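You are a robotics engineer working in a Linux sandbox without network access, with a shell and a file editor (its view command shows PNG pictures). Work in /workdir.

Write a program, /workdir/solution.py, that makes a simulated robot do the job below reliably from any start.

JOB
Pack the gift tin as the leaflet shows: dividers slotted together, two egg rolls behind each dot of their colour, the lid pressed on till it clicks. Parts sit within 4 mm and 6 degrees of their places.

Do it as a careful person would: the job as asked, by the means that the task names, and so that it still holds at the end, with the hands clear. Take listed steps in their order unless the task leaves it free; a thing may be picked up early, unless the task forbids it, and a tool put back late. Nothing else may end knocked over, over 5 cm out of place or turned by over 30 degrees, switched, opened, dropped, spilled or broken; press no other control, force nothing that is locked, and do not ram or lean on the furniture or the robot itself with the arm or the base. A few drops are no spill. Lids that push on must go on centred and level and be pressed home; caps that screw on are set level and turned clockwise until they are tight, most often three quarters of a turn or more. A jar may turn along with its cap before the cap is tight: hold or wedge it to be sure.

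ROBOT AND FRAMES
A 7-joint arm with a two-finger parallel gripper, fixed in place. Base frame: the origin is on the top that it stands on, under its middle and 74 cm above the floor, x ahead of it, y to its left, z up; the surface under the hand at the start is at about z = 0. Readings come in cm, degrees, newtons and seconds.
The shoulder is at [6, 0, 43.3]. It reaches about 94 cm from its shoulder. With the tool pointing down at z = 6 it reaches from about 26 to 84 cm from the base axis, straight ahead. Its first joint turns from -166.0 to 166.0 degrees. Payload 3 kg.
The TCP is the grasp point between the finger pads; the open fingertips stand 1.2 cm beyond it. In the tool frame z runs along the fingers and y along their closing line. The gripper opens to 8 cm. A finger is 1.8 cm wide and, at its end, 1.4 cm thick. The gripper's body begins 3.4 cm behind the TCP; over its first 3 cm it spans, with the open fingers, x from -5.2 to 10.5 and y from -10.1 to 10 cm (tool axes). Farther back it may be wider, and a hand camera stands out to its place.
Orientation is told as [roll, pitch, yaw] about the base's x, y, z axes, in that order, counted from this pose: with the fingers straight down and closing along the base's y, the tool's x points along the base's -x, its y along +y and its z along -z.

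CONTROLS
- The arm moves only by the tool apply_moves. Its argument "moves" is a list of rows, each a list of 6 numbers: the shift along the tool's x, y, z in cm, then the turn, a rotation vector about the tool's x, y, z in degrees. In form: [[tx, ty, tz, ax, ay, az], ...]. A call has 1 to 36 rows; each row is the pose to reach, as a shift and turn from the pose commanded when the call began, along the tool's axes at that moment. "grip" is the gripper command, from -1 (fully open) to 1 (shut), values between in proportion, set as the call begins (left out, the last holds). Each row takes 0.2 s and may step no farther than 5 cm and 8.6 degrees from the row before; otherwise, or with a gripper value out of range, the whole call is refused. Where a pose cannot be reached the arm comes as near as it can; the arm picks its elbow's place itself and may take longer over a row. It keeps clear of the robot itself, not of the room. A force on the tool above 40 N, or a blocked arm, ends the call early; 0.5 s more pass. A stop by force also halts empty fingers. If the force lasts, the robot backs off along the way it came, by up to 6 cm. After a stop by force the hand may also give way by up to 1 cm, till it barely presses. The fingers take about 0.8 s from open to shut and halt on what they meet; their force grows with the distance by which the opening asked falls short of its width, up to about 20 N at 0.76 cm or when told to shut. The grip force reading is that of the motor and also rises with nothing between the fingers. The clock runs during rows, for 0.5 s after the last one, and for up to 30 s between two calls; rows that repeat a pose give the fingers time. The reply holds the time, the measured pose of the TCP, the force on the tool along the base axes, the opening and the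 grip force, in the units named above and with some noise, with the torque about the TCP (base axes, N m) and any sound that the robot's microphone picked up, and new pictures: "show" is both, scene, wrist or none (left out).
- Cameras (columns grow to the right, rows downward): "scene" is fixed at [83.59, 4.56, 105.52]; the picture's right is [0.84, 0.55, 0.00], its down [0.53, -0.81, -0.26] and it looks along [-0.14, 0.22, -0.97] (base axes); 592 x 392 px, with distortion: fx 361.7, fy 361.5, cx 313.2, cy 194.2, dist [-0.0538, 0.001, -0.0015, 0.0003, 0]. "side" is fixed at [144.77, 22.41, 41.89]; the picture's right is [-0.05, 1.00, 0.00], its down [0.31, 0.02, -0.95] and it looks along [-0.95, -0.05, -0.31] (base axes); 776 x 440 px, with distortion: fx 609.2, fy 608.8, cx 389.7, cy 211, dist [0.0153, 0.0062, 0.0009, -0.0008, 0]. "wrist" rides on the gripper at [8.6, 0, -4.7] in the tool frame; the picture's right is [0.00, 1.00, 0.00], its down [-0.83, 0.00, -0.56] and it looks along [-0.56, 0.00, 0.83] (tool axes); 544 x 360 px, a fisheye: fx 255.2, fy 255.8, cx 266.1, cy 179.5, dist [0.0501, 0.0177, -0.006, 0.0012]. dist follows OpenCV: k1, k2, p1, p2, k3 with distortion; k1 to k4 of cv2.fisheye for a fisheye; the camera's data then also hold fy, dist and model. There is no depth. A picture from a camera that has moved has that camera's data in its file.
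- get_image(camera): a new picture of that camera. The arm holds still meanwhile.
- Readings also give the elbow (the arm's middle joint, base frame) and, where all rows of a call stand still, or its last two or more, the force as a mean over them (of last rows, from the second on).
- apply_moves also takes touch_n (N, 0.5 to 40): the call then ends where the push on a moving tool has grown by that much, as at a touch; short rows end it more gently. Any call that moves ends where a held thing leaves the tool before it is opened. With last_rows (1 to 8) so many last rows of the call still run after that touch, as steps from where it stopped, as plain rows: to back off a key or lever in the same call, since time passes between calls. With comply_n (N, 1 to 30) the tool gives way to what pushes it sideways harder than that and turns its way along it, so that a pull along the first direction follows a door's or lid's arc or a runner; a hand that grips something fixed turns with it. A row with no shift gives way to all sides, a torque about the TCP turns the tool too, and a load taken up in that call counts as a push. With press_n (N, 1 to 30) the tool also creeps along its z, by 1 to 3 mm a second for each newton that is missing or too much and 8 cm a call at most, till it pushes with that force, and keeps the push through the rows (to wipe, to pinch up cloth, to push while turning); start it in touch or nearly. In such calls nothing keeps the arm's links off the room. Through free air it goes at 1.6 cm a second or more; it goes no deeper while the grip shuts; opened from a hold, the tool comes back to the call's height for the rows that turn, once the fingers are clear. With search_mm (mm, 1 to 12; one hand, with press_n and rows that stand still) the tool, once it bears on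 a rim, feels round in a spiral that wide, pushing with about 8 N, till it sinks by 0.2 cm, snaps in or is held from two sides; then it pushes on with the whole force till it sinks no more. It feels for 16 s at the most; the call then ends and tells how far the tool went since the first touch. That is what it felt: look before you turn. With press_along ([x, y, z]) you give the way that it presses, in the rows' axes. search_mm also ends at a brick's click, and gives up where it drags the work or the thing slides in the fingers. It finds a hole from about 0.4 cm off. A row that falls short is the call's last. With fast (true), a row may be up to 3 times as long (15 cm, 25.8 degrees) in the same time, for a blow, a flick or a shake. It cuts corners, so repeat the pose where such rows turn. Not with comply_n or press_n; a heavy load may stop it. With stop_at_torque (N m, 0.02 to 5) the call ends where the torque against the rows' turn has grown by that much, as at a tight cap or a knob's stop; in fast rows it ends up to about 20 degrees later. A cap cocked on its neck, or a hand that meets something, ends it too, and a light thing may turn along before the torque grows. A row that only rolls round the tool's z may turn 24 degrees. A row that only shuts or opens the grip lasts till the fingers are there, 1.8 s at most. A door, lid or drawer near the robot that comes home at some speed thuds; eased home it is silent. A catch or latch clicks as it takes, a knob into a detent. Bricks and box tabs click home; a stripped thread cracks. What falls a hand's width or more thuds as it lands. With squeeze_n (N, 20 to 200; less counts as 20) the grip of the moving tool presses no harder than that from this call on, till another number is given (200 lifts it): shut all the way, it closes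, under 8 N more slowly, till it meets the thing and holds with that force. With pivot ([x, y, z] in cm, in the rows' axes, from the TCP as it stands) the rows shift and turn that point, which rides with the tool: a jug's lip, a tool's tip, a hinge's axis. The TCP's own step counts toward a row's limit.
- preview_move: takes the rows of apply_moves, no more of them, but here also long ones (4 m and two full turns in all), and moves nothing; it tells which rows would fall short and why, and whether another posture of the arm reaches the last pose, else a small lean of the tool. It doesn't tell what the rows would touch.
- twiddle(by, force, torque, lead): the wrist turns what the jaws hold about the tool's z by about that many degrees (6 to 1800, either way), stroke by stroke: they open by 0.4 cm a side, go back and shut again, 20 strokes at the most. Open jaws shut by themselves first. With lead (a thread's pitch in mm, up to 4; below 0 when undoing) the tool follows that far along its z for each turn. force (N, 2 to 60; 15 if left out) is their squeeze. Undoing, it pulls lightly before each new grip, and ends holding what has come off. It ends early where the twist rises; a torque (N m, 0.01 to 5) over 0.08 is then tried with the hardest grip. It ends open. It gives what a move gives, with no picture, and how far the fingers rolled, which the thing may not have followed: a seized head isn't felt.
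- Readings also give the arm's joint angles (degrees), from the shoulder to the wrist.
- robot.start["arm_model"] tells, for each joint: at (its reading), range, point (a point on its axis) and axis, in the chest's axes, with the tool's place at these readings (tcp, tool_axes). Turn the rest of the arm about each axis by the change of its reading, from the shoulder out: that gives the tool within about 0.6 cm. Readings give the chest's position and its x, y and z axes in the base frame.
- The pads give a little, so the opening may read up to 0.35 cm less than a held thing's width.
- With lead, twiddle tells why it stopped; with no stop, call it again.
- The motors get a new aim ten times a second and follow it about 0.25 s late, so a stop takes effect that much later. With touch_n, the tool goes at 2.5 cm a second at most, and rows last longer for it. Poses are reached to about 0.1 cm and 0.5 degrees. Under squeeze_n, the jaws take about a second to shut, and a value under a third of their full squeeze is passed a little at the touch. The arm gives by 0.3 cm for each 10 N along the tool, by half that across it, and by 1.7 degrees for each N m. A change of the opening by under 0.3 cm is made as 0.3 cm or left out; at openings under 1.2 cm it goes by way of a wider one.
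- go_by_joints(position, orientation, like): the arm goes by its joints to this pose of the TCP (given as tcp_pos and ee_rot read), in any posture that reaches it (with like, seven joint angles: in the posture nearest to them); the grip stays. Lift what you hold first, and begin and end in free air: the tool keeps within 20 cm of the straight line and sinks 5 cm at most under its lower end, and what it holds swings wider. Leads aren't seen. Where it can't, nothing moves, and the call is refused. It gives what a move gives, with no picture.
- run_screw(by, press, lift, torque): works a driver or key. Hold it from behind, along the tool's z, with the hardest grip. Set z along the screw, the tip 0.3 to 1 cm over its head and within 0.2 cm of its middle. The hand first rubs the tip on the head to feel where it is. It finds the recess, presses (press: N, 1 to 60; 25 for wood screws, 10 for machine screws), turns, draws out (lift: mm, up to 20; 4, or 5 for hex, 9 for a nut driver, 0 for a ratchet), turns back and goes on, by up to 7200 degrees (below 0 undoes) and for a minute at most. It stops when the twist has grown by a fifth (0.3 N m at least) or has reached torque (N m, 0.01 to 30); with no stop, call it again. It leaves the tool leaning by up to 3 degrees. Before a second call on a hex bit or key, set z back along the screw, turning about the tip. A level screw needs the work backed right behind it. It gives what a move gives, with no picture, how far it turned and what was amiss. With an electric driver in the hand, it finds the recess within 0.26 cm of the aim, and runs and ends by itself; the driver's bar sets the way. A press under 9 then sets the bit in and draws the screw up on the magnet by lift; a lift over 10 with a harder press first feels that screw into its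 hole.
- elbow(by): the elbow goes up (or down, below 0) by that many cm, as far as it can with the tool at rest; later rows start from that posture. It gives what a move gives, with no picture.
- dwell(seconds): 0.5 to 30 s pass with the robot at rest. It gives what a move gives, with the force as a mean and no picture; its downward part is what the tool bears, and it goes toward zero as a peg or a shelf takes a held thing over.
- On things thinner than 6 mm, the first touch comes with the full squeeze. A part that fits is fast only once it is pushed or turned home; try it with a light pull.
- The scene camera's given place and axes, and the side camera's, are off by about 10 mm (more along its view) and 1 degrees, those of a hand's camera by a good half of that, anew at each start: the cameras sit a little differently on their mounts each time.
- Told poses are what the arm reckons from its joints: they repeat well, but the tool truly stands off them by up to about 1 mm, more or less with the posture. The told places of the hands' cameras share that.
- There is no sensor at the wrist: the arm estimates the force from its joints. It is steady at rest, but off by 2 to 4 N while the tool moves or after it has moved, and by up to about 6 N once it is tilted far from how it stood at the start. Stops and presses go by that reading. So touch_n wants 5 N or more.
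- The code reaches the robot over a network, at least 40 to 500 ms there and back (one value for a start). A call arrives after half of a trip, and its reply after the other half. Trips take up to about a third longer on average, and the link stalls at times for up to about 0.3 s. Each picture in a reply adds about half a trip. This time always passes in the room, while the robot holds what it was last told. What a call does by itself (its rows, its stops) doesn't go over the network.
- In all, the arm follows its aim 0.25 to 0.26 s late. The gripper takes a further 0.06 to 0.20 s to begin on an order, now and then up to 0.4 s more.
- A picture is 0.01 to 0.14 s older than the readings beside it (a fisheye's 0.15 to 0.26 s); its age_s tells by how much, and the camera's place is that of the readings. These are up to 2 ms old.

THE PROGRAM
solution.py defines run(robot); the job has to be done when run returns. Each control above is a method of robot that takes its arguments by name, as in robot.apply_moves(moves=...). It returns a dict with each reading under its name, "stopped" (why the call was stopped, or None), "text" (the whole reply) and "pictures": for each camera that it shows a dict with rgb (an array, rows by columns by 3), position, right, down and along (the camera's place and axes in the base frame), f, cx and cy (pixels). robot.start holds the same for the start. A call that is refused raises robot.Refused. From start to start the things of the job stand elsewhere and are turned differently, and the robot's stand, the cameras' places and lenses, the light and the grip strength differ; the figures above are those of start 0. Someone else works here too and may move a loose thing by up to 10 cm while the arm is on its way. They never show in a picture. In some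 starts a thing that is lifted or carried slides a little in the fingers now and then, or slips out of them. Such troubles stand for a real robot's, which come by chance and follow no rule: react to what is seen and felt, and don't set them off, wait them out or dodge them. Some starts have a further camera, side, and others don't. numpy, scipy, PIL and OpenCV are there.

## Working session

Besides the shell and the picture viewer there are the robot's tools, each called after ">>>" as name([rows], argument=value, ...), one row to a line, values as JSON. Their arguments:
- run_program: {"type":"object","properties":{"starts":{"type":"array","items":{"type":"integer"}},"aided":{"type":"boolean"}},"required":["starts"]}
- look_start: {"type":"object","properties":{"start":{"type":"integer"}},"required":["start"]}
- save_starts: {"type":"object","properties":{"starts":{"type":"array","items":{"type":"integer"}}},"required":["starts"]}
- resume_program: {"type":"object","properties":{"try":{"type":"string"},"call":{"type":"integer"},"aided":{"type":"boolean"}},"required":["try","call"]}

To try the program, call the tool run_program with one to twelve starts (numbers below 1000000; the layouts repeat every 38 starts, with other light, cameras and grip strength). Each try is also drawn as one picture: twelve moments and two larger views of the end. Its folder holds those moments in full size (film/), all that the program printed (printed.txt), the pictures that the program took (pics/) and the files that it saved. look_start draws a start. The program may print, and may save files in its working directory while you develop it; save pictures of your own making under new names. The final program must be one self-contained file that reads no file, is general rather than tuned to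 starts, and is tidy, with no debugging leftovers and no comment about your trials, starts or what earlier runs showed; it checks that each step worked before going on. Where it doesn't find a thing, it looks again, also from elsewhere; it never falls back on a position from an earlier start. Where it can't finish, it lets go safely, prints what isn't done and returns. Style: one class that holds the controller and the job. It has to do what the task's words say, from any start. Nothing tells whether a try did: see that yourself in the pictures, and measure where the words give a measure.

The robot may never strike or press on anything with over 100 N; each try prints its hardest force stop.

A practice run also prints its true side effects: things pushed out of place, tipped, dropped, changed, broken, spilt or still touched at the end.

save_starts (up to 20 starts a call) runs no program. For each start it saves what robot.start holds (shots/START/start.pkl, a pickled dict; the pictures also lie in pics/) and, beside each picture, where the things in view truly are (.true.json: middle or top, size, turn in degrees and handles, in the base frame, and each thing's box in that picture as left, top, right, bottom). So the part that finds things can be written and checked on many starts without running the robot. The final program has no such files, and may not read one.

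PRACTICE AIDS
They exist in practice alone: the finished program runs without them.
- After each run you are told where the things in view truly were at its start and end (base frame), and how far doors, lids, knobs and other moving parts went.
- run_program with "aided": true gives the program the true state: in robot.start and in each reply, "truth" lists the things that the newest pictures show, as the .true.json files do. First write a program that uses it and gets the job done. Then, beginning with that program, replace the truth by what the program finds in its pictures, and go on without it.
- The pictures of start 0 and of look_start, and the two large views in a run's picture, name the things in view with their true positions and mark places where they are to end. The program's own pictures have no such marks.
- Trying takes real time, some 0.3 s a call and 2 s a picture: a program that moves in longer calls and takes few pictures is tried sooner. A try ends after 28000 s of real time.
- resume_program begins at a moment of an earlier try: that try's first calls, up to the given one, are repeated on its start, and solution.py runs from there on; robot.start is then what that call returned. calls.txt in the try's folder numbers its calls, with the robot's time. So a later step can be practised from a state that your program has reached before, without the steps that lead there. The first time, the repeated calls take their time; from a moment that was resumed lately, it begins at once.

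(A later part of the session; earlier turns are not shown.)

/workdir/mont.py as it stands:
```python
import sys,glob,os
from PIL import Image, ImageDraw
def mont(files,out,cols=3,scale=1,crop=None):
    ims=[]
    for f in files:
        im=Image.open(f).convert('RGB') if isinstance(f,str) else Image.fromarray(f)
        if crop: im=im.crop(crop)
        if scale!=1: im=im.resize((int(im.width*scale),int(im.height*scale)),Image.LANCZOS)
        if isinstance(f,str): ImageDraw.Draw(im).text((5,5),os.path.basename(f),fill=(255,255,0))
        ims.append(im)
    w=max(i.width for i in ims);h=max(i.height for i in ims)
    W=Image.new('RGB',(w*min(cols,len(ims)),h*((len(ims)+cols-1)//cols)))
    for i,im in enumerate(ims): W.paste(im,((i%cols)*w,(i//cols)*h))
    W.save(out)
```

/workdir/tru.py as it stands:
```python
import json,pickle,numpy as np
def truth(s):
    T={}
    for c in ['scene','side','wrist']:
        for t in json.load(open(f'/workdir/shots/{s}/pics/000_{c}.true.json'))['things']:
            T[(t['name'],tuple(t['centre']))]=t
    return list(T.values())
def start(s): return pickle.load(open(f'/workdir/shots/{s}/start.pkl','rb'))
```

```bash
cd /workdir && cat dev/build.sh && cat dev/p1_vision.py
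```

```text
#!/bin/bash
cd /workdir
if [ "$1" = final ]; then cat dev/p[0-9]_*.py > solution.py; else cat dev/p[0-9]_*.py dev/dbg.py > solution.py; [ -n "$1" ] && cat "$1" >> solution.py; fi
python -c "import ast;ast.parse(open('solution.py').read())" && wc -l solution.py
"""Packs the egg roll gift tin: long divider, short dividers, rolls by flavour, lid.

Lengths are in cm and angles in degrees. A pose is a 4 x 4 matrix. A part's frame lies at the
middle of its foot, with z up and y along the line on which the fingers close on it.
"""
import itertools

import cv2
import numpy as np
from numpy.linalg import inv, norm
from scipy.optimize import linear_sum_assignment
from scipy.spatial.transform import Rotation

# ---------------------------------------------------------------- poses


def pose(shift=(0, 0, 0), turn=(0, 0, 0)):
    """The pose with this shift and this rotation vector."""
    T = np.eye(4)
    T[:3, :3] = Rotation.from_rotvec(np.array(turn, float), degrees=True).as_matrix()
    T[:3, 3] = shift
    return T


def flat(x, y, yaw, z=0.0):
    return pose((x, y, z), (0, 0, yaw))


def raised(T, by):
    return pose((0, 0, by)) @ T


def downward(point, yaw, tilt=0, roll=0):
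    """A tool pose with the fingers down; tilt lifts the camera's side, roll one end of the hand."""
    return pose(point, (0, 0, yaw)) @ pose(turn=(roll, 0, 0)) @ pose(turn=(0, 180 + tilt, 0))


def six(T):
    """Shift and rotation vector of a pose."""
    return np.r_[T[:3, 3], Rotation.from_matrix(T[:3, :3]).as_rotvec(degrees=True)]


def carry(T, points):
    return np.asarray(points, float) @ T[:3, :3].T + T[:3, 3]


def heading(T):
    return np.degrees(np.arctan2(T[1, 0], T[0, 0]))


def unit(v):
    return v / (norm(v, axis=-1, keepdims=True) + 1e-12)


def frame(x, y, z, origin):
    """The pose whose axes are nearest to these three."""
    u, _, v = np.linalg.svd(np.array([x, y, z], float).T)
    T = pose(origin)
    T[:3, :3] = u @ v
    return T


# ---------------------------------------------------------------- the things

TABLE, PAPER, UNKNOWN = (112, 132, 150), (172, 175, 175), (np.nan,) * 3
WOOD, WOOD_SIDE = (138, 100, 62), (105, 75, 48)
WALNUT, WALNUT_SIDE = (66, 43, 35), (50, 33, 28)
CARD, CARD_EDGE = (150, 150, 143), (190, 190, 185)
GREEN, GREEN_SIDE, NECK = (38, 82, 52), (28, 62, 44), (100, 112, 98)
GOLD, GOLD_DARK, SHINE = (135, 124, 88), (80, 70, 38), (150, 150, 130)
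FLAVOURS = {"plain": (160, 120, 58), "cocoa": (62, 38, 30), "green tea": (88, 112, 42),
            "strawberry": (158, 96, 110), "black sesame": (74, 72, 74)}

FLOOR, NECK_FOOT, RIM, PITCH = 1.5, 6.27, 7.7, 2.64
HEIGHT = {"long": 7.7, "short": 7.7, "roll": 8.5, "lid": 4.35}
HALF = {"long": (6.5, 0.1), "short": (2.44, 0.1), "roll": (1.0, 1.0), "lid": (6.94, 2.87)}
RACK_SLOTS = [flat(0, 8.5, 0, 1.2)] + [flat(x, 0, 90, 1.2) for x in (-6.3, -2.1, 2.1, 6.3)]
HOLES = [flat(4.6 * k, y, 0, 0.8) for y in (-2.7, 2.7) for k in range(-2, 3)]
DOTS = np.array([(k * 2.65, -2.72, 4.85) for k in range(-2, 3)])
LEAFLET_FACE = pose(turn=(61, 0, 0))


def solid(outline, sweep, cap, side=None):
    """A convex outline swept along a vector: its faces, their colours and its edges."""
    a, sweep = np.array(outline, float), np.array(sweep, float)
    b = np.roll(a, -1, 0)
    middle = a.mean(0) + sweep / 2
    end = np.cross(a[1] - a[0], a[2] - a[1])
    normals = unit(np.vstack([np.cross(b - a, sweep), end, end]))
    on = np.vstack([a, a[0], a[0] + sweep])
    normals *= np.sign(((on - middle) * normals).sum(1))[:, None]
    return dict(normals=normals, offsets=(on * normals).sum(1), middle=middle,
                radius=norm(np.vstack([a, a + sweep]) - middle, axis=1).max(),
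                colours=np.array([side or cap] * len(a) + [cap] * 2, float),
                edges=np.stack([np.vstack([a, a + sweep, a]), np.vstack([b, b + sweep, a + sweep])], 1))


def limits(*ranges):
    """Ranges as sorted pairs; a single number stands for that much to either side."""
    return np.array([sorted(r) if np.ndim(r) else (-r, r) for r in ranges], float)


def box(x, y, z, top, side=None, corner=0.0):
    (x0, x1), (y0, y1), (z0, z1) = limits(x, y, z)
    c = corner
    ring = [(x0 + c, y0), (x1 - c, y0), (x1, y0 + c), (x1, y1 - c),
            (x1 - c, y1), (x0 + c, y1), (x0, y1 - c), (x0, y0 + c)][::1 if c else 2]
    return solid([(u, v, z0) for u, v in ring], (0, 0, z1 - z0), top, side)


def disc(middle, radius, sweep, cap, side=None):
    """A cylinder along y or z."""
    t = np.arange(14) * np.pi / 7
    ring = np.outer(np.cos(t), (1, 0, 0)) + np.outer(np.sin(t), (0, 0, 1) if sweep[1] else (0, 1, 0))
    return solid(middle + 1.017 * radius * ring, sweep, cap, side)


def placed(T, solids):
    out = []
    for s in solids:
        normals = s["normals"] @ T[:3, :3].T
        out.append(dict(s, normals=normals, offsets=s["offsets"] + normals @ T[:3, 3],
                        middle=carry(T, s["middle"]), edges=carry(T, s["edges"])))
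    return out


def part_model(kind, flavour=None):
    (x, y), h = HALF[kind], HEIGHT[kind]
    if kind == "roll":
        colour = np.array(FLAVOURS.get(flavour, (95, 80, 60)))
        return [disc((0, 0, 0), 0.98, (0, 0, h), tuple(colour), tuple(0.85 * colour)),
                disc((0, 0, h), 0.48, (0, 0, 0.01), tuple(0.3 * colour))]
    if kind == "lid":
        solids = [box(x, y, (0, h), GREEN, corner=0.34)]
        for s in (-1, 1):
            solids += [box(5.9, (s * 2.06, s * 2.18), (h, h + 0.01), GOLD),
                       box((s * 6.07, s * 6.19), 1.9, (h, h + 0.01), GOLD)]
        return solids
    c = 0.35
    ring = [(c - x, 0), (x - c, 0), (x, c), (x, h - c), (x - c, h), (c - x, h), (-x, h - c), (-x, c)]
    return [solid([(u, -y, z) for u, z in ring], (0, 2 * y, 0), CARD, CARD_EDGE)]


def tin_model():
    solids = [box(10.3, 4.14, (0, 1.15), WOOD, WOOD_SIDE), box(6.56, 2.52, (1.15, FLOOR), GOLD)]
    for s in (-1, 1):
        solids += [box((s * 6.9, s * 8.2), 4.18, (1.15, 3.93), WOOD, WOOD_SIDE),
                   box(6.9, (s * 2.85, s * 4.18), (1.15, 2.33), WOOD, WOOD_SIDE),
                   box(6.56, (s * 2.52, s * 2.54), (FLOOR, RIM), SHINE, GOLD_DARK),
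                   box((s * 6.56, s * 6.58), 2.52, (FLOOR, RIM), SHINE, GOLD_DARK)]
        for z, colour in (((1.15, NECK_FOOT), GREEN_SIDE), ((NECK_FOOT, RIM), NECK)):
            solids += [box(6.76, (s * 2.54, s * 2.72), z, SHINE, colour),
                       box((s * 6.58, s * 6.76), 2.72, z, SHINE, colour)]
    return solids


def dots_model(flavours):
    return [disc(middle, radius, (0, -depth, 0), colour) for middle, flavour in zip(DOTS, flavours)
            for radius, depth, colour in ((0.9, 0.01, SHINE), (0.78, 0.02, FLAVOURS[flavour]))]


def rack_model():
    solids = [box(7.96, (-3.46, 10.4), (0, 1.2), WALNUT, WALNUT_SIDE)]
    for k, slot in enumerate(RACK_SLOTS):
        solids += placed(slot, [box(2.3 if k else 5.2, 1.0, (0, 2.2), WALNUT, WALNUT_SIDE)])
    return solids


def block_model():
    return [box(11.98, 5.29, (0, 4.0), WOOD, WOOD_SIDE)] + [
        disc(hole[:3, 3] + (0, 0, 3.2), 1.2, (0, 0, 0.01), WALNUT) for hole in HOLES]


def leaflet_model():
    """The printed face, in a frame at the middle of its foot; it leans back toward +y."""
    solids = [box(21, (0, 30.4), (-0.1, 0), PAPER), box((5.9, 19.7), (1.8, 7.6), (0, 0.02), GREEN_SIDE)]
    for x, y in (((-6.7, 1.7), (2.0, 8.3)), ((-18, -12.5), (4, 7)), ((-19.3, -11.5), (19.7, 24))):
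        solids.append(box(x, y, (0, 0.02), GREEN_SIDE))
    for x, y in itertools.product((-15.5, -5.3, 4.8, 15), (10.8, 19.6)):
        solids.append(box((x - 3, x + 3), (y, y + 3.2), (0, 0.01), NECK))
    return placed(LEAFLET_FACE, solids)


def finger_model(opening):
    """What the fingers hide from the hand camera, in the tool frame."""
    y = opening / 2
    return [box(1.2, (s * near, s * far), z, UNKNOWN) for s in (-1, 1)
            for near, far, z in ((y + 0.15, y + 1.8, (-1.2, 1.5)), (y + 0.6, y + 3.0, (-4, -0.6)))]


def cast(solids, eye, rays):
    """Colour and distance of what each unit ray from the eye meets first."""
    depth = np.full(len(rays), np.inf)
    colour = np.tile(np.array(TABLE, float), (len(rays), 1))
    for s in solids:
        to = s["middle"] - eye
        spare = to @ to - s["radius"] ** 2
        near = np.flatnonzero(rays @ to > (np.sqrt(spare) if spare > 0 else -np.inf))
        slope = s["normals"] @ rays[near].T + 1e-12
        reach = (s["offsets"] - s["normals"] @ eye)[:, None] / slope
        enter = np.where(slope < 0, reach, -np.inf)
        first = enter.max(0)
        hit = (first > 0) & (first < depth[near]) & (first < np.where(slope > 0, reach, np.inf).min(0))
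        depth[near[hit]] = first[hit]
        colour[near[hit]] = s["colours"][enter[:, hit].argmax(0)]
    return colour, depth


# ---------------------------------------------------------------- pictures

MOUNT = frame((0, 1, 0), (-0.8269, 0, -0.5624), (-0.5624, 0, 0.8269), (8.58, 0, -4.72))
OPPONENT = np.array([[0.3, 0.3, 0.3], [0.71, 0, -0.71], [-0.41, 0.82, -0.41]]).T


def project(view, points, camera=None):
    """Pixels of points of the base frame; far outside the picture for those that the lens misses."""
    T = view["camera"] if camera is None else camera
    x, y, z = np.moveaxis((points - T[:3, 3]) @ T[:3, :3], -1, 0)
    k = view["dist"]
    r = np.hypot(x, y) + 1e-9
    angle = np.arctan2(r, z)
    if view["model"] == "fisheye":
        s = angle * np.polyval([k[3], k[2], k[1], k[0], 1], angle ** 2) / r
        u, v = x * s, y * s
    else:
        a, b = x / np.maximum(z, r / 2), y / np.maximum(z, r / 2)
        r2 = a * a + b * b
        s = np.polyval([k[4], k[1], k[0], 1], r2)
        u = a * s + 2 * k[2] * a * b + k[3] * (r2 + 2 * a * a)
        v = b * s + 2 * k[3] * a * b + k[2] * (r2 + 2 * b * b)
    pixels = np.stack([view["f"] * u + view["cx"], view["fy"] * v + view["cy"]], -1)
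    return np.where((angle < 1.05)[..., None], pixels, -1e4)


def sample(view, points):
    """Colours seen at an array of rows of points; NaN outside the picture."""
    return cv2.remap(view["rgb"], project(view, points).astype(np.float32), None, cv2.INTER_LINEAR,
                     borderMode=cv2.BORDER_CONSTANT, borderValue=UNKNOWN)


def tones(rgb):
    """Brightness, warmth and greenness, in a form in which a change of light is a mere offset."""
    return (np.log(np.asarray(rgb) + 12.0) @ (OPPONENT * (0.7, 1.0, 1.5))).astype(np.float32)


def name_flavours(colours):
    """The flavours that fit these colours best, each used equally often, and the worst misfit."""
    names = list(FLAVOURS) * (len(colours) // len(FLAVOURS))
    seen, known = tones(colours), tones([FLAVOURS[name] for name in names])
    misfit = norm((seen - seen.mean(0))[:, None] - (known - known.mean(0)), axis=2)
    rows, columns = linear_sum_assignment(misfit ** 2)
    return [names[k] for k in columns], misfit[rows, columns].max()


def search(view, solids, middle, span, yaws, cell=0.5, z=3.0):
    """The likeness (1 at best) and the likeliest pose of a thing standing within span of middle."""
    eye, centre = view["camera"][:3, 3], np.array([middle[0], middle[1], z])
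    best = (-1.0, flat(*middle, 0))

    def grid(n, step):
        u, v = np.meshgrid(np.arange(-n, n + 1) * step, np.arange(-n, n + 1) * step)
        return centre + np.stack([u, v, 0 * u], -1)

    if np.isnan(sample(view, grid(1, span))).all():
        return best
    corners = np.vstack([s["edges"][:, 0] for s in solids])
    sights = [carry(flat(*middle, yaw), corners) - eye for yaw in yaws]
    shadows = [(eye + p * (z - eye[2]) / np.minimum(p[:, 2:], -3) - centre)[:, :2] for p in sights]
    half, slide = int(min(np.abs(shadows).max(), 45) / cell + 5), int(span / cell + 1)
    seen = tones(sample(view, grid(half + slide, cell)))
    known = np.isfinite(seen[..., 0]).astype(np.float32)
    seen = cv2.GaussianBlur(np.nan_to_num(seen - np.nanmean(seen, (0, 1))), (0, 0), 0.8) * known[..., None]
    layers = [known, (seen ** 2).sum(2), *cv2.split(seen)]
    rays = unit(grid(half, cell) - eye)
    for yaw, shadow in zip(yaws, shadows):
        mask = np.zeros(rays.shape[:2], np.uint8)
        cv2.fillConvexPoly(mask, cv2.convexHull(np.rint(shadow / cell + half).astype(np.int32)), 1)
        mask = cv2.dilate(mask, cv2.getStructuringElement(cv2.MORPH_ELLIPSE, (7, 7))) > 0
        back = inv(flat(*middle, yaw))
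        drawn = np.tile(np.array(TABLE, float), mask.shape + (1,))
        drawn[mask] = cast(solids, carry(back, eye), rays[mask] @ back[:3, :3].T)[0]
        drawn = cv2.GaussianBlur(tones(drawn), (0, 0), 0.8)
        drawn = (drawn - drawn[mask].mean(0)) * mask[..., None]
        count, power, *sums = [cv2.matchTemplate(a, mask.astype(np.float32), cv2.TM_CCORR) for a in layers]
        spread = np.maximum(power - sum(a * a for a in sums) / np.maximum(count, 1), 0)
        likeness = 2 * cv2.matchTemplate(seen, drawn, cv2.TM_CCORR) / (spread + (drawn ** 2).sum() + 1e-6)
        row, column = np.unravel_index(likeness.argmax(), likeness.shape)
        if likeness[row, column] > best[0]:
            x, y = centre[:2] + (np.array([column, row]) - slide) * cell
            best = (float(likeness[row, column]), flat(x, y, yaw))
    return best


def scan(view, solids, tiles, span, cell, z):
    """The likeliest poses of a thing, best first; tiles pair a place with the yaws to try round it."""
    rough = [search(view, solids, middle, span, yaws, 1.7 * cell, z) for middle, yaws in tiles]
    rough = [T for likeness, T in sorted(rough, key=lambda found: -found[0])[:7] if likeness > 0.2]
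    fine = [search(view, solids, T[:2, 3], 8 * cell, heading(T) + np.arange(-12, 13, 4), cell, z) for T in rough]
    return sorted(fine, key=lambda found: -found[0])


def match_edges(view, solids, T, reach, others=()):
    """Points on a thing's visible edges, the pixels where the picture shows them (up to reach
    pixels off), the edges' normals there and how far each match can be trusted."""
    eye, f = view["camera"][:3, 3], view["f"]
    edges = np.vstack([s["edges"] for s in solids])
    along = edges[:, 1] - edges[:, 0]
    counts = np.ceil(norm(along, axis=1) / norm(carry(T, edges.mean(1)) - eye, axis=1) * f / 5 - 0.2).astype(int)
    which = np.repeat(np.arange(len(edges)), counts)
    share = (np.arange(len(which)) - np.repeat(np.cumsum(counts) - counts, counts) + 0.5) / counts[which]
    points = edges[which, 0] + along[which] * share[:, None]
    sight = carry(T, points) - eye
    scene = placed(T, solids) + list(others)
    clear = cast(scene, eye, unit(sight))[1] > norm(sight, axis=1) - 0.05
    points, sight = points[clear], unit(sight[clear])
    across = unit(np.cross(sight, along[which[clear]] @ T[:3, :3].T)) / f

    steps = np.arange(-2.75, 3, 0.5)
    rays = unit(sight[:, None] + across[:, None] * steps[:, None]).reshape(-1, 3)
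    drawn = np.diff(cast(scene, eye, rays)[0].reshape(-1, len(steps), 3) @ OPPONENT, axis=1)
    useful = (norm(drawn[:, len(steps) // 2 - 1], axis=1) > 16) & np.isfinite(drawn).all((1, 2))
    points, sight, across, drawn = [a[useful] for a in (points, sight, across, drawn)]
    if len(points) == 0:
        return points, points[:, :2], points[:, :2], points[:, 0]
    taps = np.arange(len(steps) + 3)
    drawn = np.einsum("ij,njc->nic", np.exp(-0.5 * ((taps[:, None] - taps[2:-2]) / 1.6) ** 2), drawn)
    drawn /= norm(drawn, axis=(1, 2), keepdims=True)

    slide, tangent = int(2 * reach) + 1, np.cross(across, sight)
    steps = (np.arange(len(taps) + 2 * slide + 1) - len(taps) / 2 - slide) / 2
    line = eye + sight[:, None] + across[:, None] * steps[:, None]
    seen = sum(sample(view, line + k * tangent[:, None]) for k in (-1.5, 0, 1.5)) / 3
    inside = np.isfinite(seen).all((1, 2))
    seen = np.lib.stride_tricks.sliding_window_view(np.diff(np.nan_to_num(seen) @ OPPONENT, axis=1), len(taps), 1)
    product = np.einsum("nsci,nic->ns", seen, drawn)
    likeness = product / (norm(seen, axis=(2, 3)) + 2.5)
    shifts = np.arange(-slide, slide + 1) / 2
    peak = (product[:, 1:-1] >= product[:, :-2]) & (product[:, 1:-1] >= product[:, 2:])
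    merit = peak * (likeness * np.exp(-0.25 * (shifts / reach) ** 2))[:, 1:-1]
    k, n = merit.argmax(1) + 1, np.arange(len(points))
    a, b, c = product[n, k - 1], product[n, k], product[n, k + 1]
    shift = shifts[k] + 0.5 * np.clip((a - c) / (2 * (a - 2 * b + c) - 1e-9), -0.5, 0.5)
    trust = np.clip((likeness[n, k] - 0.4) / 0.35, 0, 1) * (merit.max(1) > 0)
    pixels = project(view, eye + sight + across * shift[:, None])
    normals = unit((project(view, eye + sight + tangent) - project(view, eye + sight))[:, ::-1] * (1, -1))
    return points[inside], pixels[inside], normals[inside], trust[inside]


def misses(view, match, T, camera=None):
    """By how many pixels the matched edges lie off, with the thing at pose T."""
    points, pixels, normals, _ = match
    return ((project(view, carry(T, points), camera) - pixels) * normals).sum(1)


def solve(residuals, trust, doubt, x, scale):
    """Robust least squares; doubt tells how far each unknown may be expected to lie from zero."""
    for _ in range(6):
        r = residuals(x)
        J = np.stack([(residuals(x + 1e-3 * e) - r) / 1e-3 for e in np.eye(len(x))], 1)
        w = 0.25 * trust / (1 + (r / scale) ** 2) ** 2
        x = x - np.linalg.solve(J.T @ (J * w[:, None]) + np.diag(1 / doubt ** 2), J.T @ (r * w) + x / doubt ** 2)
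    return x


def fit(view, solids, guess, doubt, reaches=(6, 3, 1.5), others=()):
    """The pose near guess that lays a thing's edges on the picture's, and the share that agree."""
    def moved(v):
        return guess @ pose(v[:3], v[3:])

    x = np.zeros(6)
    for reach in reaches:
        match = match_edges(view, solids, moved(x), reach, others)
        if len(match[0]) < 12:
            return guess, 0.0
        x = solve(lambda v: misses(view, match, moved(v)), match[3], np.array(doubt, float), x, 0.6 * reach)
    return moved(x), float(np.mean((match[3] > 0.3) & (np.abs(misses(view, match, moved(x))) < 1.0)))
```

```bash
cd /workdir && cat dev/p2_arm.py && cat dev/dbg.py && cat dev/util.py
```

```text
# ---------------------------------------------------------------- the arm

SHOULDER, UPPER_ARM, FOREARM, WRIST = np.array([(6, 0, 43.3), (8.25, 0, 31.6), (-8.25, 0, 38.4), (-8.8, 0, 20.7)])
RANGES = np.array([(-164, 164), (-99, 99), (-164, 164), (33, 174), (-164, 164), (-33, 179), (-209, 119)], float)
HAND_BALLS = np.array([(x, y, -4.5, 1.1) for x in (-0.9, 0.9) for y in np.linspace(-9, 9, 11)]
                      + [(0, y, -7.6, 3.0) for y in np.linspace(-7.3, 7.3, 6)]
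                      + [(-4.4, -0.9, -5.2, 1.0), (-4.4, 0.9, -5.2, 1.0), (-3.6, 0, -7, 2.2), (9.2, 0, -5.6, 2.2),
                         (6.5, 0, -7.3, 1.0), (0, -6, -13.5, 3.0), (0, 0, -12.5, 4.5), (0, 0, -16.5, 4.5)])


def spin(axis, angles):
    """Rotation matrices about the y (1) or z (2) axis, for an array of angles."""
    c, s = np.cos(np.radians(angles)), np.sin(np.radians(angles))
    i, j = (axis + 1) % 3, (axis + 2) % 3
    R = np.zeros(np.shape(angles) + (3, 3))
    R[..., axis, axis], R[..., i, i], R[..., j, j], R[..., j, i], R[..., i, j] = 1, c, c, s, -s
    return R


def links(q):
    """Elbow, wrist and tool poses for rows of joint angles."""
    q = np.atleast_2d(q).T
    R = spin(2, q[0]) @ spin(1, q[1]) @ spin(2, q[2])
    elbow = SHOULDER + R @ UPPER_ARM
    R = R @ spin(1, q[3])
    wrist = elbow + R @ FOREARM
    R = R @ spin(2, q[4]) @ spin(1, q[5])
    tools = np.tile(np.eye(4), (len(R), 1, 1))
    tools[:, :3, 3], tools[:, :3, :3] = wrist + R @ WRIST, R @ spin(2, q[6])
    return elbow, wrist, tools


def postures(T):
    """Rows of joint angles that put the tool at pose T, with the last joint stepped through its range."""
    q7, wrist_side, shoulder_side = [a.ravel() for a in np.meshgrid(np.arange(-206, 118, 3.0), (1, -1), (1, -1))]
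    R = T[:3, :3] @ spin(2, -q7)
    d = T[:3, 3] - R @ WRIST - SHOULDER
    bend = ((d ** 2).sum(1) - UPPER_ARM @ UPPER_ARM - FOREARM @ FOREARM) / (2 * norm(UPPER_ARM) * norm(FOREARM))
    straight = np.arctan2(UPPER_ARM[0], UPPER_ARM[2]) - np.arctan2(FOREARM[0], FOREARM[2])
    q4 = np.degrees(straight + np.arccos(np.clip(bend, -1, 1)))
    a, _, b = (spin(1, -q4) @ UPPER_ARM + FOREARM).T
    x, y, z = np.einsum("nij,ni->jn", R, d)
    sine = -y / a
    cosine = wrist_side * np.sqrt(np.maximum(1 - sine ** 2, 0))
    q5 = np.degrees(np.arctan2(sine, cosine))
    q6 = (np.degrees(np.arctan2(a * cosine, b) - np.arctan2(x, z)) + 90) % 360 - 90
    R = R @ spin(1, -q6) @ spin(2, -q5) @ spin(1, -q4)
    s = shoulder_side
    q1, q2, q3 = np.degrees([np.arctan2(s * R[:, 1, 2], s * R[:, 0, 2]), s * np.arccos(np.clip(R[:, 2, 2], -1, 1)),
                             np.arctan2(s * R[:, 2, 1], -s * R[:, 2, 0])])
    q = np.stack([q1, q2, q3, q4, q5, q6, q7], 1)
    return q[(np.abs(bend) < 1) & (np.abs(sine) < 1) & ((q > RANGES[:, 0] + 2) & (q < RANGES[:, 1] - 2)).all(1)]


def strain(q):
    """How awkward postures are: near the ends of the joints' ranges, or twisted."""
    spare = np.minimum(q - RANGES[:, 0], RANGES[:, 1] - q)
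    return (3 * np.exp(-spare / 9)).sum(-1) + (q[..., 2] / 90) ** 2 + (q[..., 4] / 90) ** 2


def obstacle(T, x, y, z, rounding=0.0):
    span = limits(x, y, z)
    return np.r_[inv(T @ pose(span.mean(1)))[:3].ravel(), (span[:, 1] - span[:, 0]) / 2, rounding]


def gaps(balls, obstacles):
    """For each row of balls (x, y, z, radius), the least distance to the obstacles."""
    o = np.array(obstacles)
    back = o[:, :12].reshape(-1, 3, 4)
    local = (balls[..., :3] @ back[:, :, :3].reshape(-1, 3).T).reshape(balls.shape[:-1] + (-1, 3)) + back[:, :, 3]
    out = np.abs(local) - o[:, 12:15]
    distance = norm(np.maximum(out, 0), axis=-1) + np.minimum(out.max(-1), 0) - o[:, 15]
    return (distance - balls[..., 3:]).min((-2, -1))


def finger_balls(opening):
    return np.array([(0, s * (opening / 2 + y), z, 0.95) for s in (-1, 1)
                     for y, z in ((0.6, 0.3), (0.7, -1.0), (1.7, -2.4))])


def part_balls(kind):
    x, y = HALF[kind]
    return np.array([(u, v, z, 0) for u in np.linspace(-x, x, int(x) + 2) for v in (-y, y) for z in (0, 3)])


STAND = [obstacle(pose(), 200, 200, (-20, 0)), obstacle(pose(), (-20, 14.5), (-14, 22), (0, 10)),
         obstacle(pose((-16.5, 17, 0)), 0, 0, (0, 150), 4.0)]
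COLUMN = [obstacle(pose(), (-3, 6), 0.5, (10, 16), 6.8), obstacle(pose(), (6, 6), 0, (10, 44), 5.8)]


def hand_gaps(tools, balls, obstacles):
    """For an array of tool poses, how far the balls that ride on the tool keep from everything."""
    tools = np.asarray(tools)
    middles = balls[:, :3] @ tools[:, :3, :3].transpose(0, 2, 1) + tools[:, None, :3, 3]
    return gaps(np.concatenate([middles, np.tile(balls[:, 3:], (len(tools), 1, 1))], 2), STAND + COLUMN + obstacles)


def arm_gaps(q, obstacles):
    """For rows of joint angles, how far the arm's links keep from the room."""
    elbow, wrist, tools = links(q)
    chain = [(tools[:, :3, 3] - WRIST[2] * tools[:, :3, 2], 6.0), (wrist, 8.5), ((2 * wrist + elbow) / 3, 8.5),
             ((wrist + 2 * elbow) / 3, 8.0), (elbow, 10.0), ((elbow + SHOULDER) / 2, 8.0)]
    return gaps(np.stack([np.c_[p, np.full(len(p), r)] for p, r in chain], 1), STAND + obstacles)


def between(a, b):
    return np.linspace(a, b, int(np.abs(b - a).max() / 2) + 3)




# ---- development hooks
import pickle, time, traceback
np.set_printoptions(precision=2, suppress=True, linewidth=200)
_fit, _search, _names = fit, search, name_flavours
LOG = []; TRACE = []
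_print = print
_out = []
def print(*a):
    if not _out: _out.append(open('log.txt', 'w'))
    _print(*a, file=_out[0], flush=True)
class Spy:
    def __init__(s, r): s.r = r; s.start = r.start; s.Refused = r.Refused; s.n = 0; s.truth = {}
    def __getattr__(s, name):
        def call(**k):
            s.n += 1
            try: o = getattr(s.r, name)(**k)
            except s.Refused as e:
                print('  #%d REFUSED %s %s' % (s.n, name, str(e)[:200])); raise
            if name == 'preview_move':
                if 'would fall short' in o: print('  #%d preview: %s' % (s.n, o['text'][:260]))
            elif name != 'get_image':
                m = k.get('moves')
                if VERB or o['stopped'] or o.get('heard') or 'out of reach' in o['text']:
                    print('  #%d %s t%.0f %s p%s F%s w%.2f/%.1f %s %s %s' % (s.n, name[:5], o['clock'], np.array(m[-1]) if m else np.array(o['joint angles']).round(), np.array(o['tcp_pos']), np.array(o['force']), o['grip_width'], o['gripper_force'], (o['stopped'] or '')[:90], o.get('heard', ''), 'OUT OF REACH' * ('out of reach' in o['text'])))
                if name == 'go_by_joints' and np.abs(np.array(o['joint angles']) - k['like']).max() > 8: print('  #%d posture differs' % s.n, np.array(k['like']).round(), np.array(o['joint angles']).round())
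            if 'truth' in o: s.truth = o['truth']
            if name != 'preview_move' and 'tcp_pos' in o:
                TRACE.append(dict(n=s.n, name=name, args=k, **{a: b for a, b in o.items() if a != 'pictures'}))
            return o
        return call
class Dev(GiftTinJob):
    def note(s, *a): print('[#%d t%.0f]' % (s.robot.n, s.state['clock']), *a)
    def true(s, part):
        c = carry(s.where(part), (0, 0, HEIGHT[part['kind']] / 2)); key = part['kind'] if part['kind'] != 'roll' else part['flavour'] + ' egg'
        T = [t for t in s.robot.truth if key in t['name']]
        if not T: return ''
        t = min(T, key=lambda t: norm(t['centre'] - c)); W = s.where(part)
        return 'true-belief %s dyaw %.1f tilt %s(%.1f)' % ((t['centre'] - c) @ W[:3, :3], 0 if part['kind'] == 'roll' else (t['yaw'] - heading(W) + 90) % 180 - 90, t['tilt'], np.degrees(np.arccos(min(1, W[2, 2]))))
    def look(s):
        v = super().look(); v['n'] = s.robot.n
        LOG.append(dict(n=s.robot.n, pic=s.state['pictures']['wrist'], lens=s.lens, hand=s.hand(), places=dict(s.places), parts=[dict(p) for p in s.parts], dots=s.dots, truth=s.robot.truth, state={k: v for k, v in s.state.items() if k not in ('pictures', 'truth')}))
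        return v
    def spot(s, view):
        t = time.process_time(); super().spot(view); s.note('spot', view['model'], {k: six(v)[[0, 1, 5]].round(0).tolist() for k, v in s.places.items()}, '%.0fs' % (time.process_time() - t))
    def calibrate(s):
        v = super().calibrate(); s.note('calibrate', len(v), 'lens', six(s.lens), 'tin', six(s.places['tin'])); return v
    def track(s, name, view, span=0.0):
        a = s.places[name]; FITS.clear(); ok = super().track(name, view, span)
        s.note('track', name, span, ok, FITS, six(inv(a) @ s.places[name])); return ok
    def track_leaflet(s, views):
        a = s.places['leaflet']; FITS.clear(); super().track_leaflet(views); s.note('leaflet', FITS, six(inv(a) @ s.places['leaflet']))
    def take(s, part, seat):
        s.note('TAKE', part['kind'], part['flavour'], s.where(part)[:3, 3]); ok = super().take(part, seat)
        s.note('taken', ok, 'w', s.state['grip_width'], s.state['gripper_force'], 'tilt %.0f' % np.degrees(np.arcsin(s.hand()[2, 0])), s.joints().round()); return ok
    def in_hand(s, part, view):
        a = part['at']; b = s.true(part); r = super().in_hand(part, view); c = part['at']; d = s.true(part); part['at'] = a if part['kind'] == 'roll' else c; s.note('in_hand %.2f' % r, six(inv(a) @ c), '| before', b, '| after', d); return r
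    def seated(s, part):
        FITS.clear(); r = super().seated(part); s.note('seated', r if r is None else round(r, 2), FITS, s.true(part)); return r
    def press(s, *a):
        r = super().press(*a); s.note('press', r); return r
FITS = []
def fit(*a, **k):
    r = _fit(*a, **k); FITS.append(round(r[1], 2)); return r
def name_flavours(c):
    r = _names(c); print('   flavours', [n[:2] for n in r[0]], round(float(r[1]), 2)); return r
VERB = False
def run(robot):
    job = Dev(Spy(robot))
    try: job.run()
    except Exception: print(traceback.format_exc()); _print(traceback.format_exc()[-500:])
    job.note('END'); pickle.dump(LOG, open('log.pkl', 'wb')); pickle.dump(TRACE, open('trace.pkl', 'wb'))
import sys,pickle,time
sys.path[:0]=['/workdir','/workdir/dev']
import glob as _g
for _f in sorted(_g.glob('/workdir/dev/p[0-9]_*.py')): exec(compile(open(_f).read(),_f,'exec'))
from mont import mont
from tru import truth,start
np.set_printoptions(precision=2,suppress=True,linewidth=200)
def mkview(p,h=None):
    v=dict(p); v['rgb']=np.asarray(p['rgb'],np.float32); v['told']=frame(p['right'],p['down'],p['along'],p['position'])
    v['camera']=v['told'] if h is None else v['told']@pose(h[:3],h[3:]); return v
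def logs(run,cam='wrist'):
    return [r for r in pickle.load(open('/workdir/runs/'+run+'/log.pkl','rb')) if cam in r['pictures']]
H0=np.array([0.01,-0.64,-0.63,0.38,0.35,0.01])
def draw(view,solids,T,s=3,pad=15,others=(),reach=1.5):
    match=match_edges(view,solids,T,reach,others)
    im=cv2.resize(np.clip(view['rgb']*1.2,0,255).astype(np.uint8),None,fx=s,fy=s,interpolation=cv2.INTER_CUBIC)
    uv=project(view,carry(T,match[0])); m=misses(view,match,T)
    for (u,v),w,e in zip(uv,match[3],m):
        c=(0,0,255) if w<0.3 else (0,255,0) if abs(e)<0.5 else (255,255,0) if abs(e)<1 else (255,0,0)
        cv2.circle(im,(int((u+.5)*s*16-8),int((v+.5)*s*16-8)),16,c,-1,cv2.LINE_AA,4)
    if not len(uv): return im
    a=np.maximum(uv.min(0)-pad,0).astype(int)*s;b=(uv.max(0)+pad).astype(int)*s
    return im[a[1]:b[1],a[0]:b[0]]
ARR=['green tea','plain','strawberry','black sesame','cocoa','cocoa','black sesame','plain','green tea','strawberry']
LAY={**pickle.load(open('/workdir/dev/lay0.pkl','rb')),**pickle.load(open('/workdir/dev/lay1.pkl','rb'))}
```

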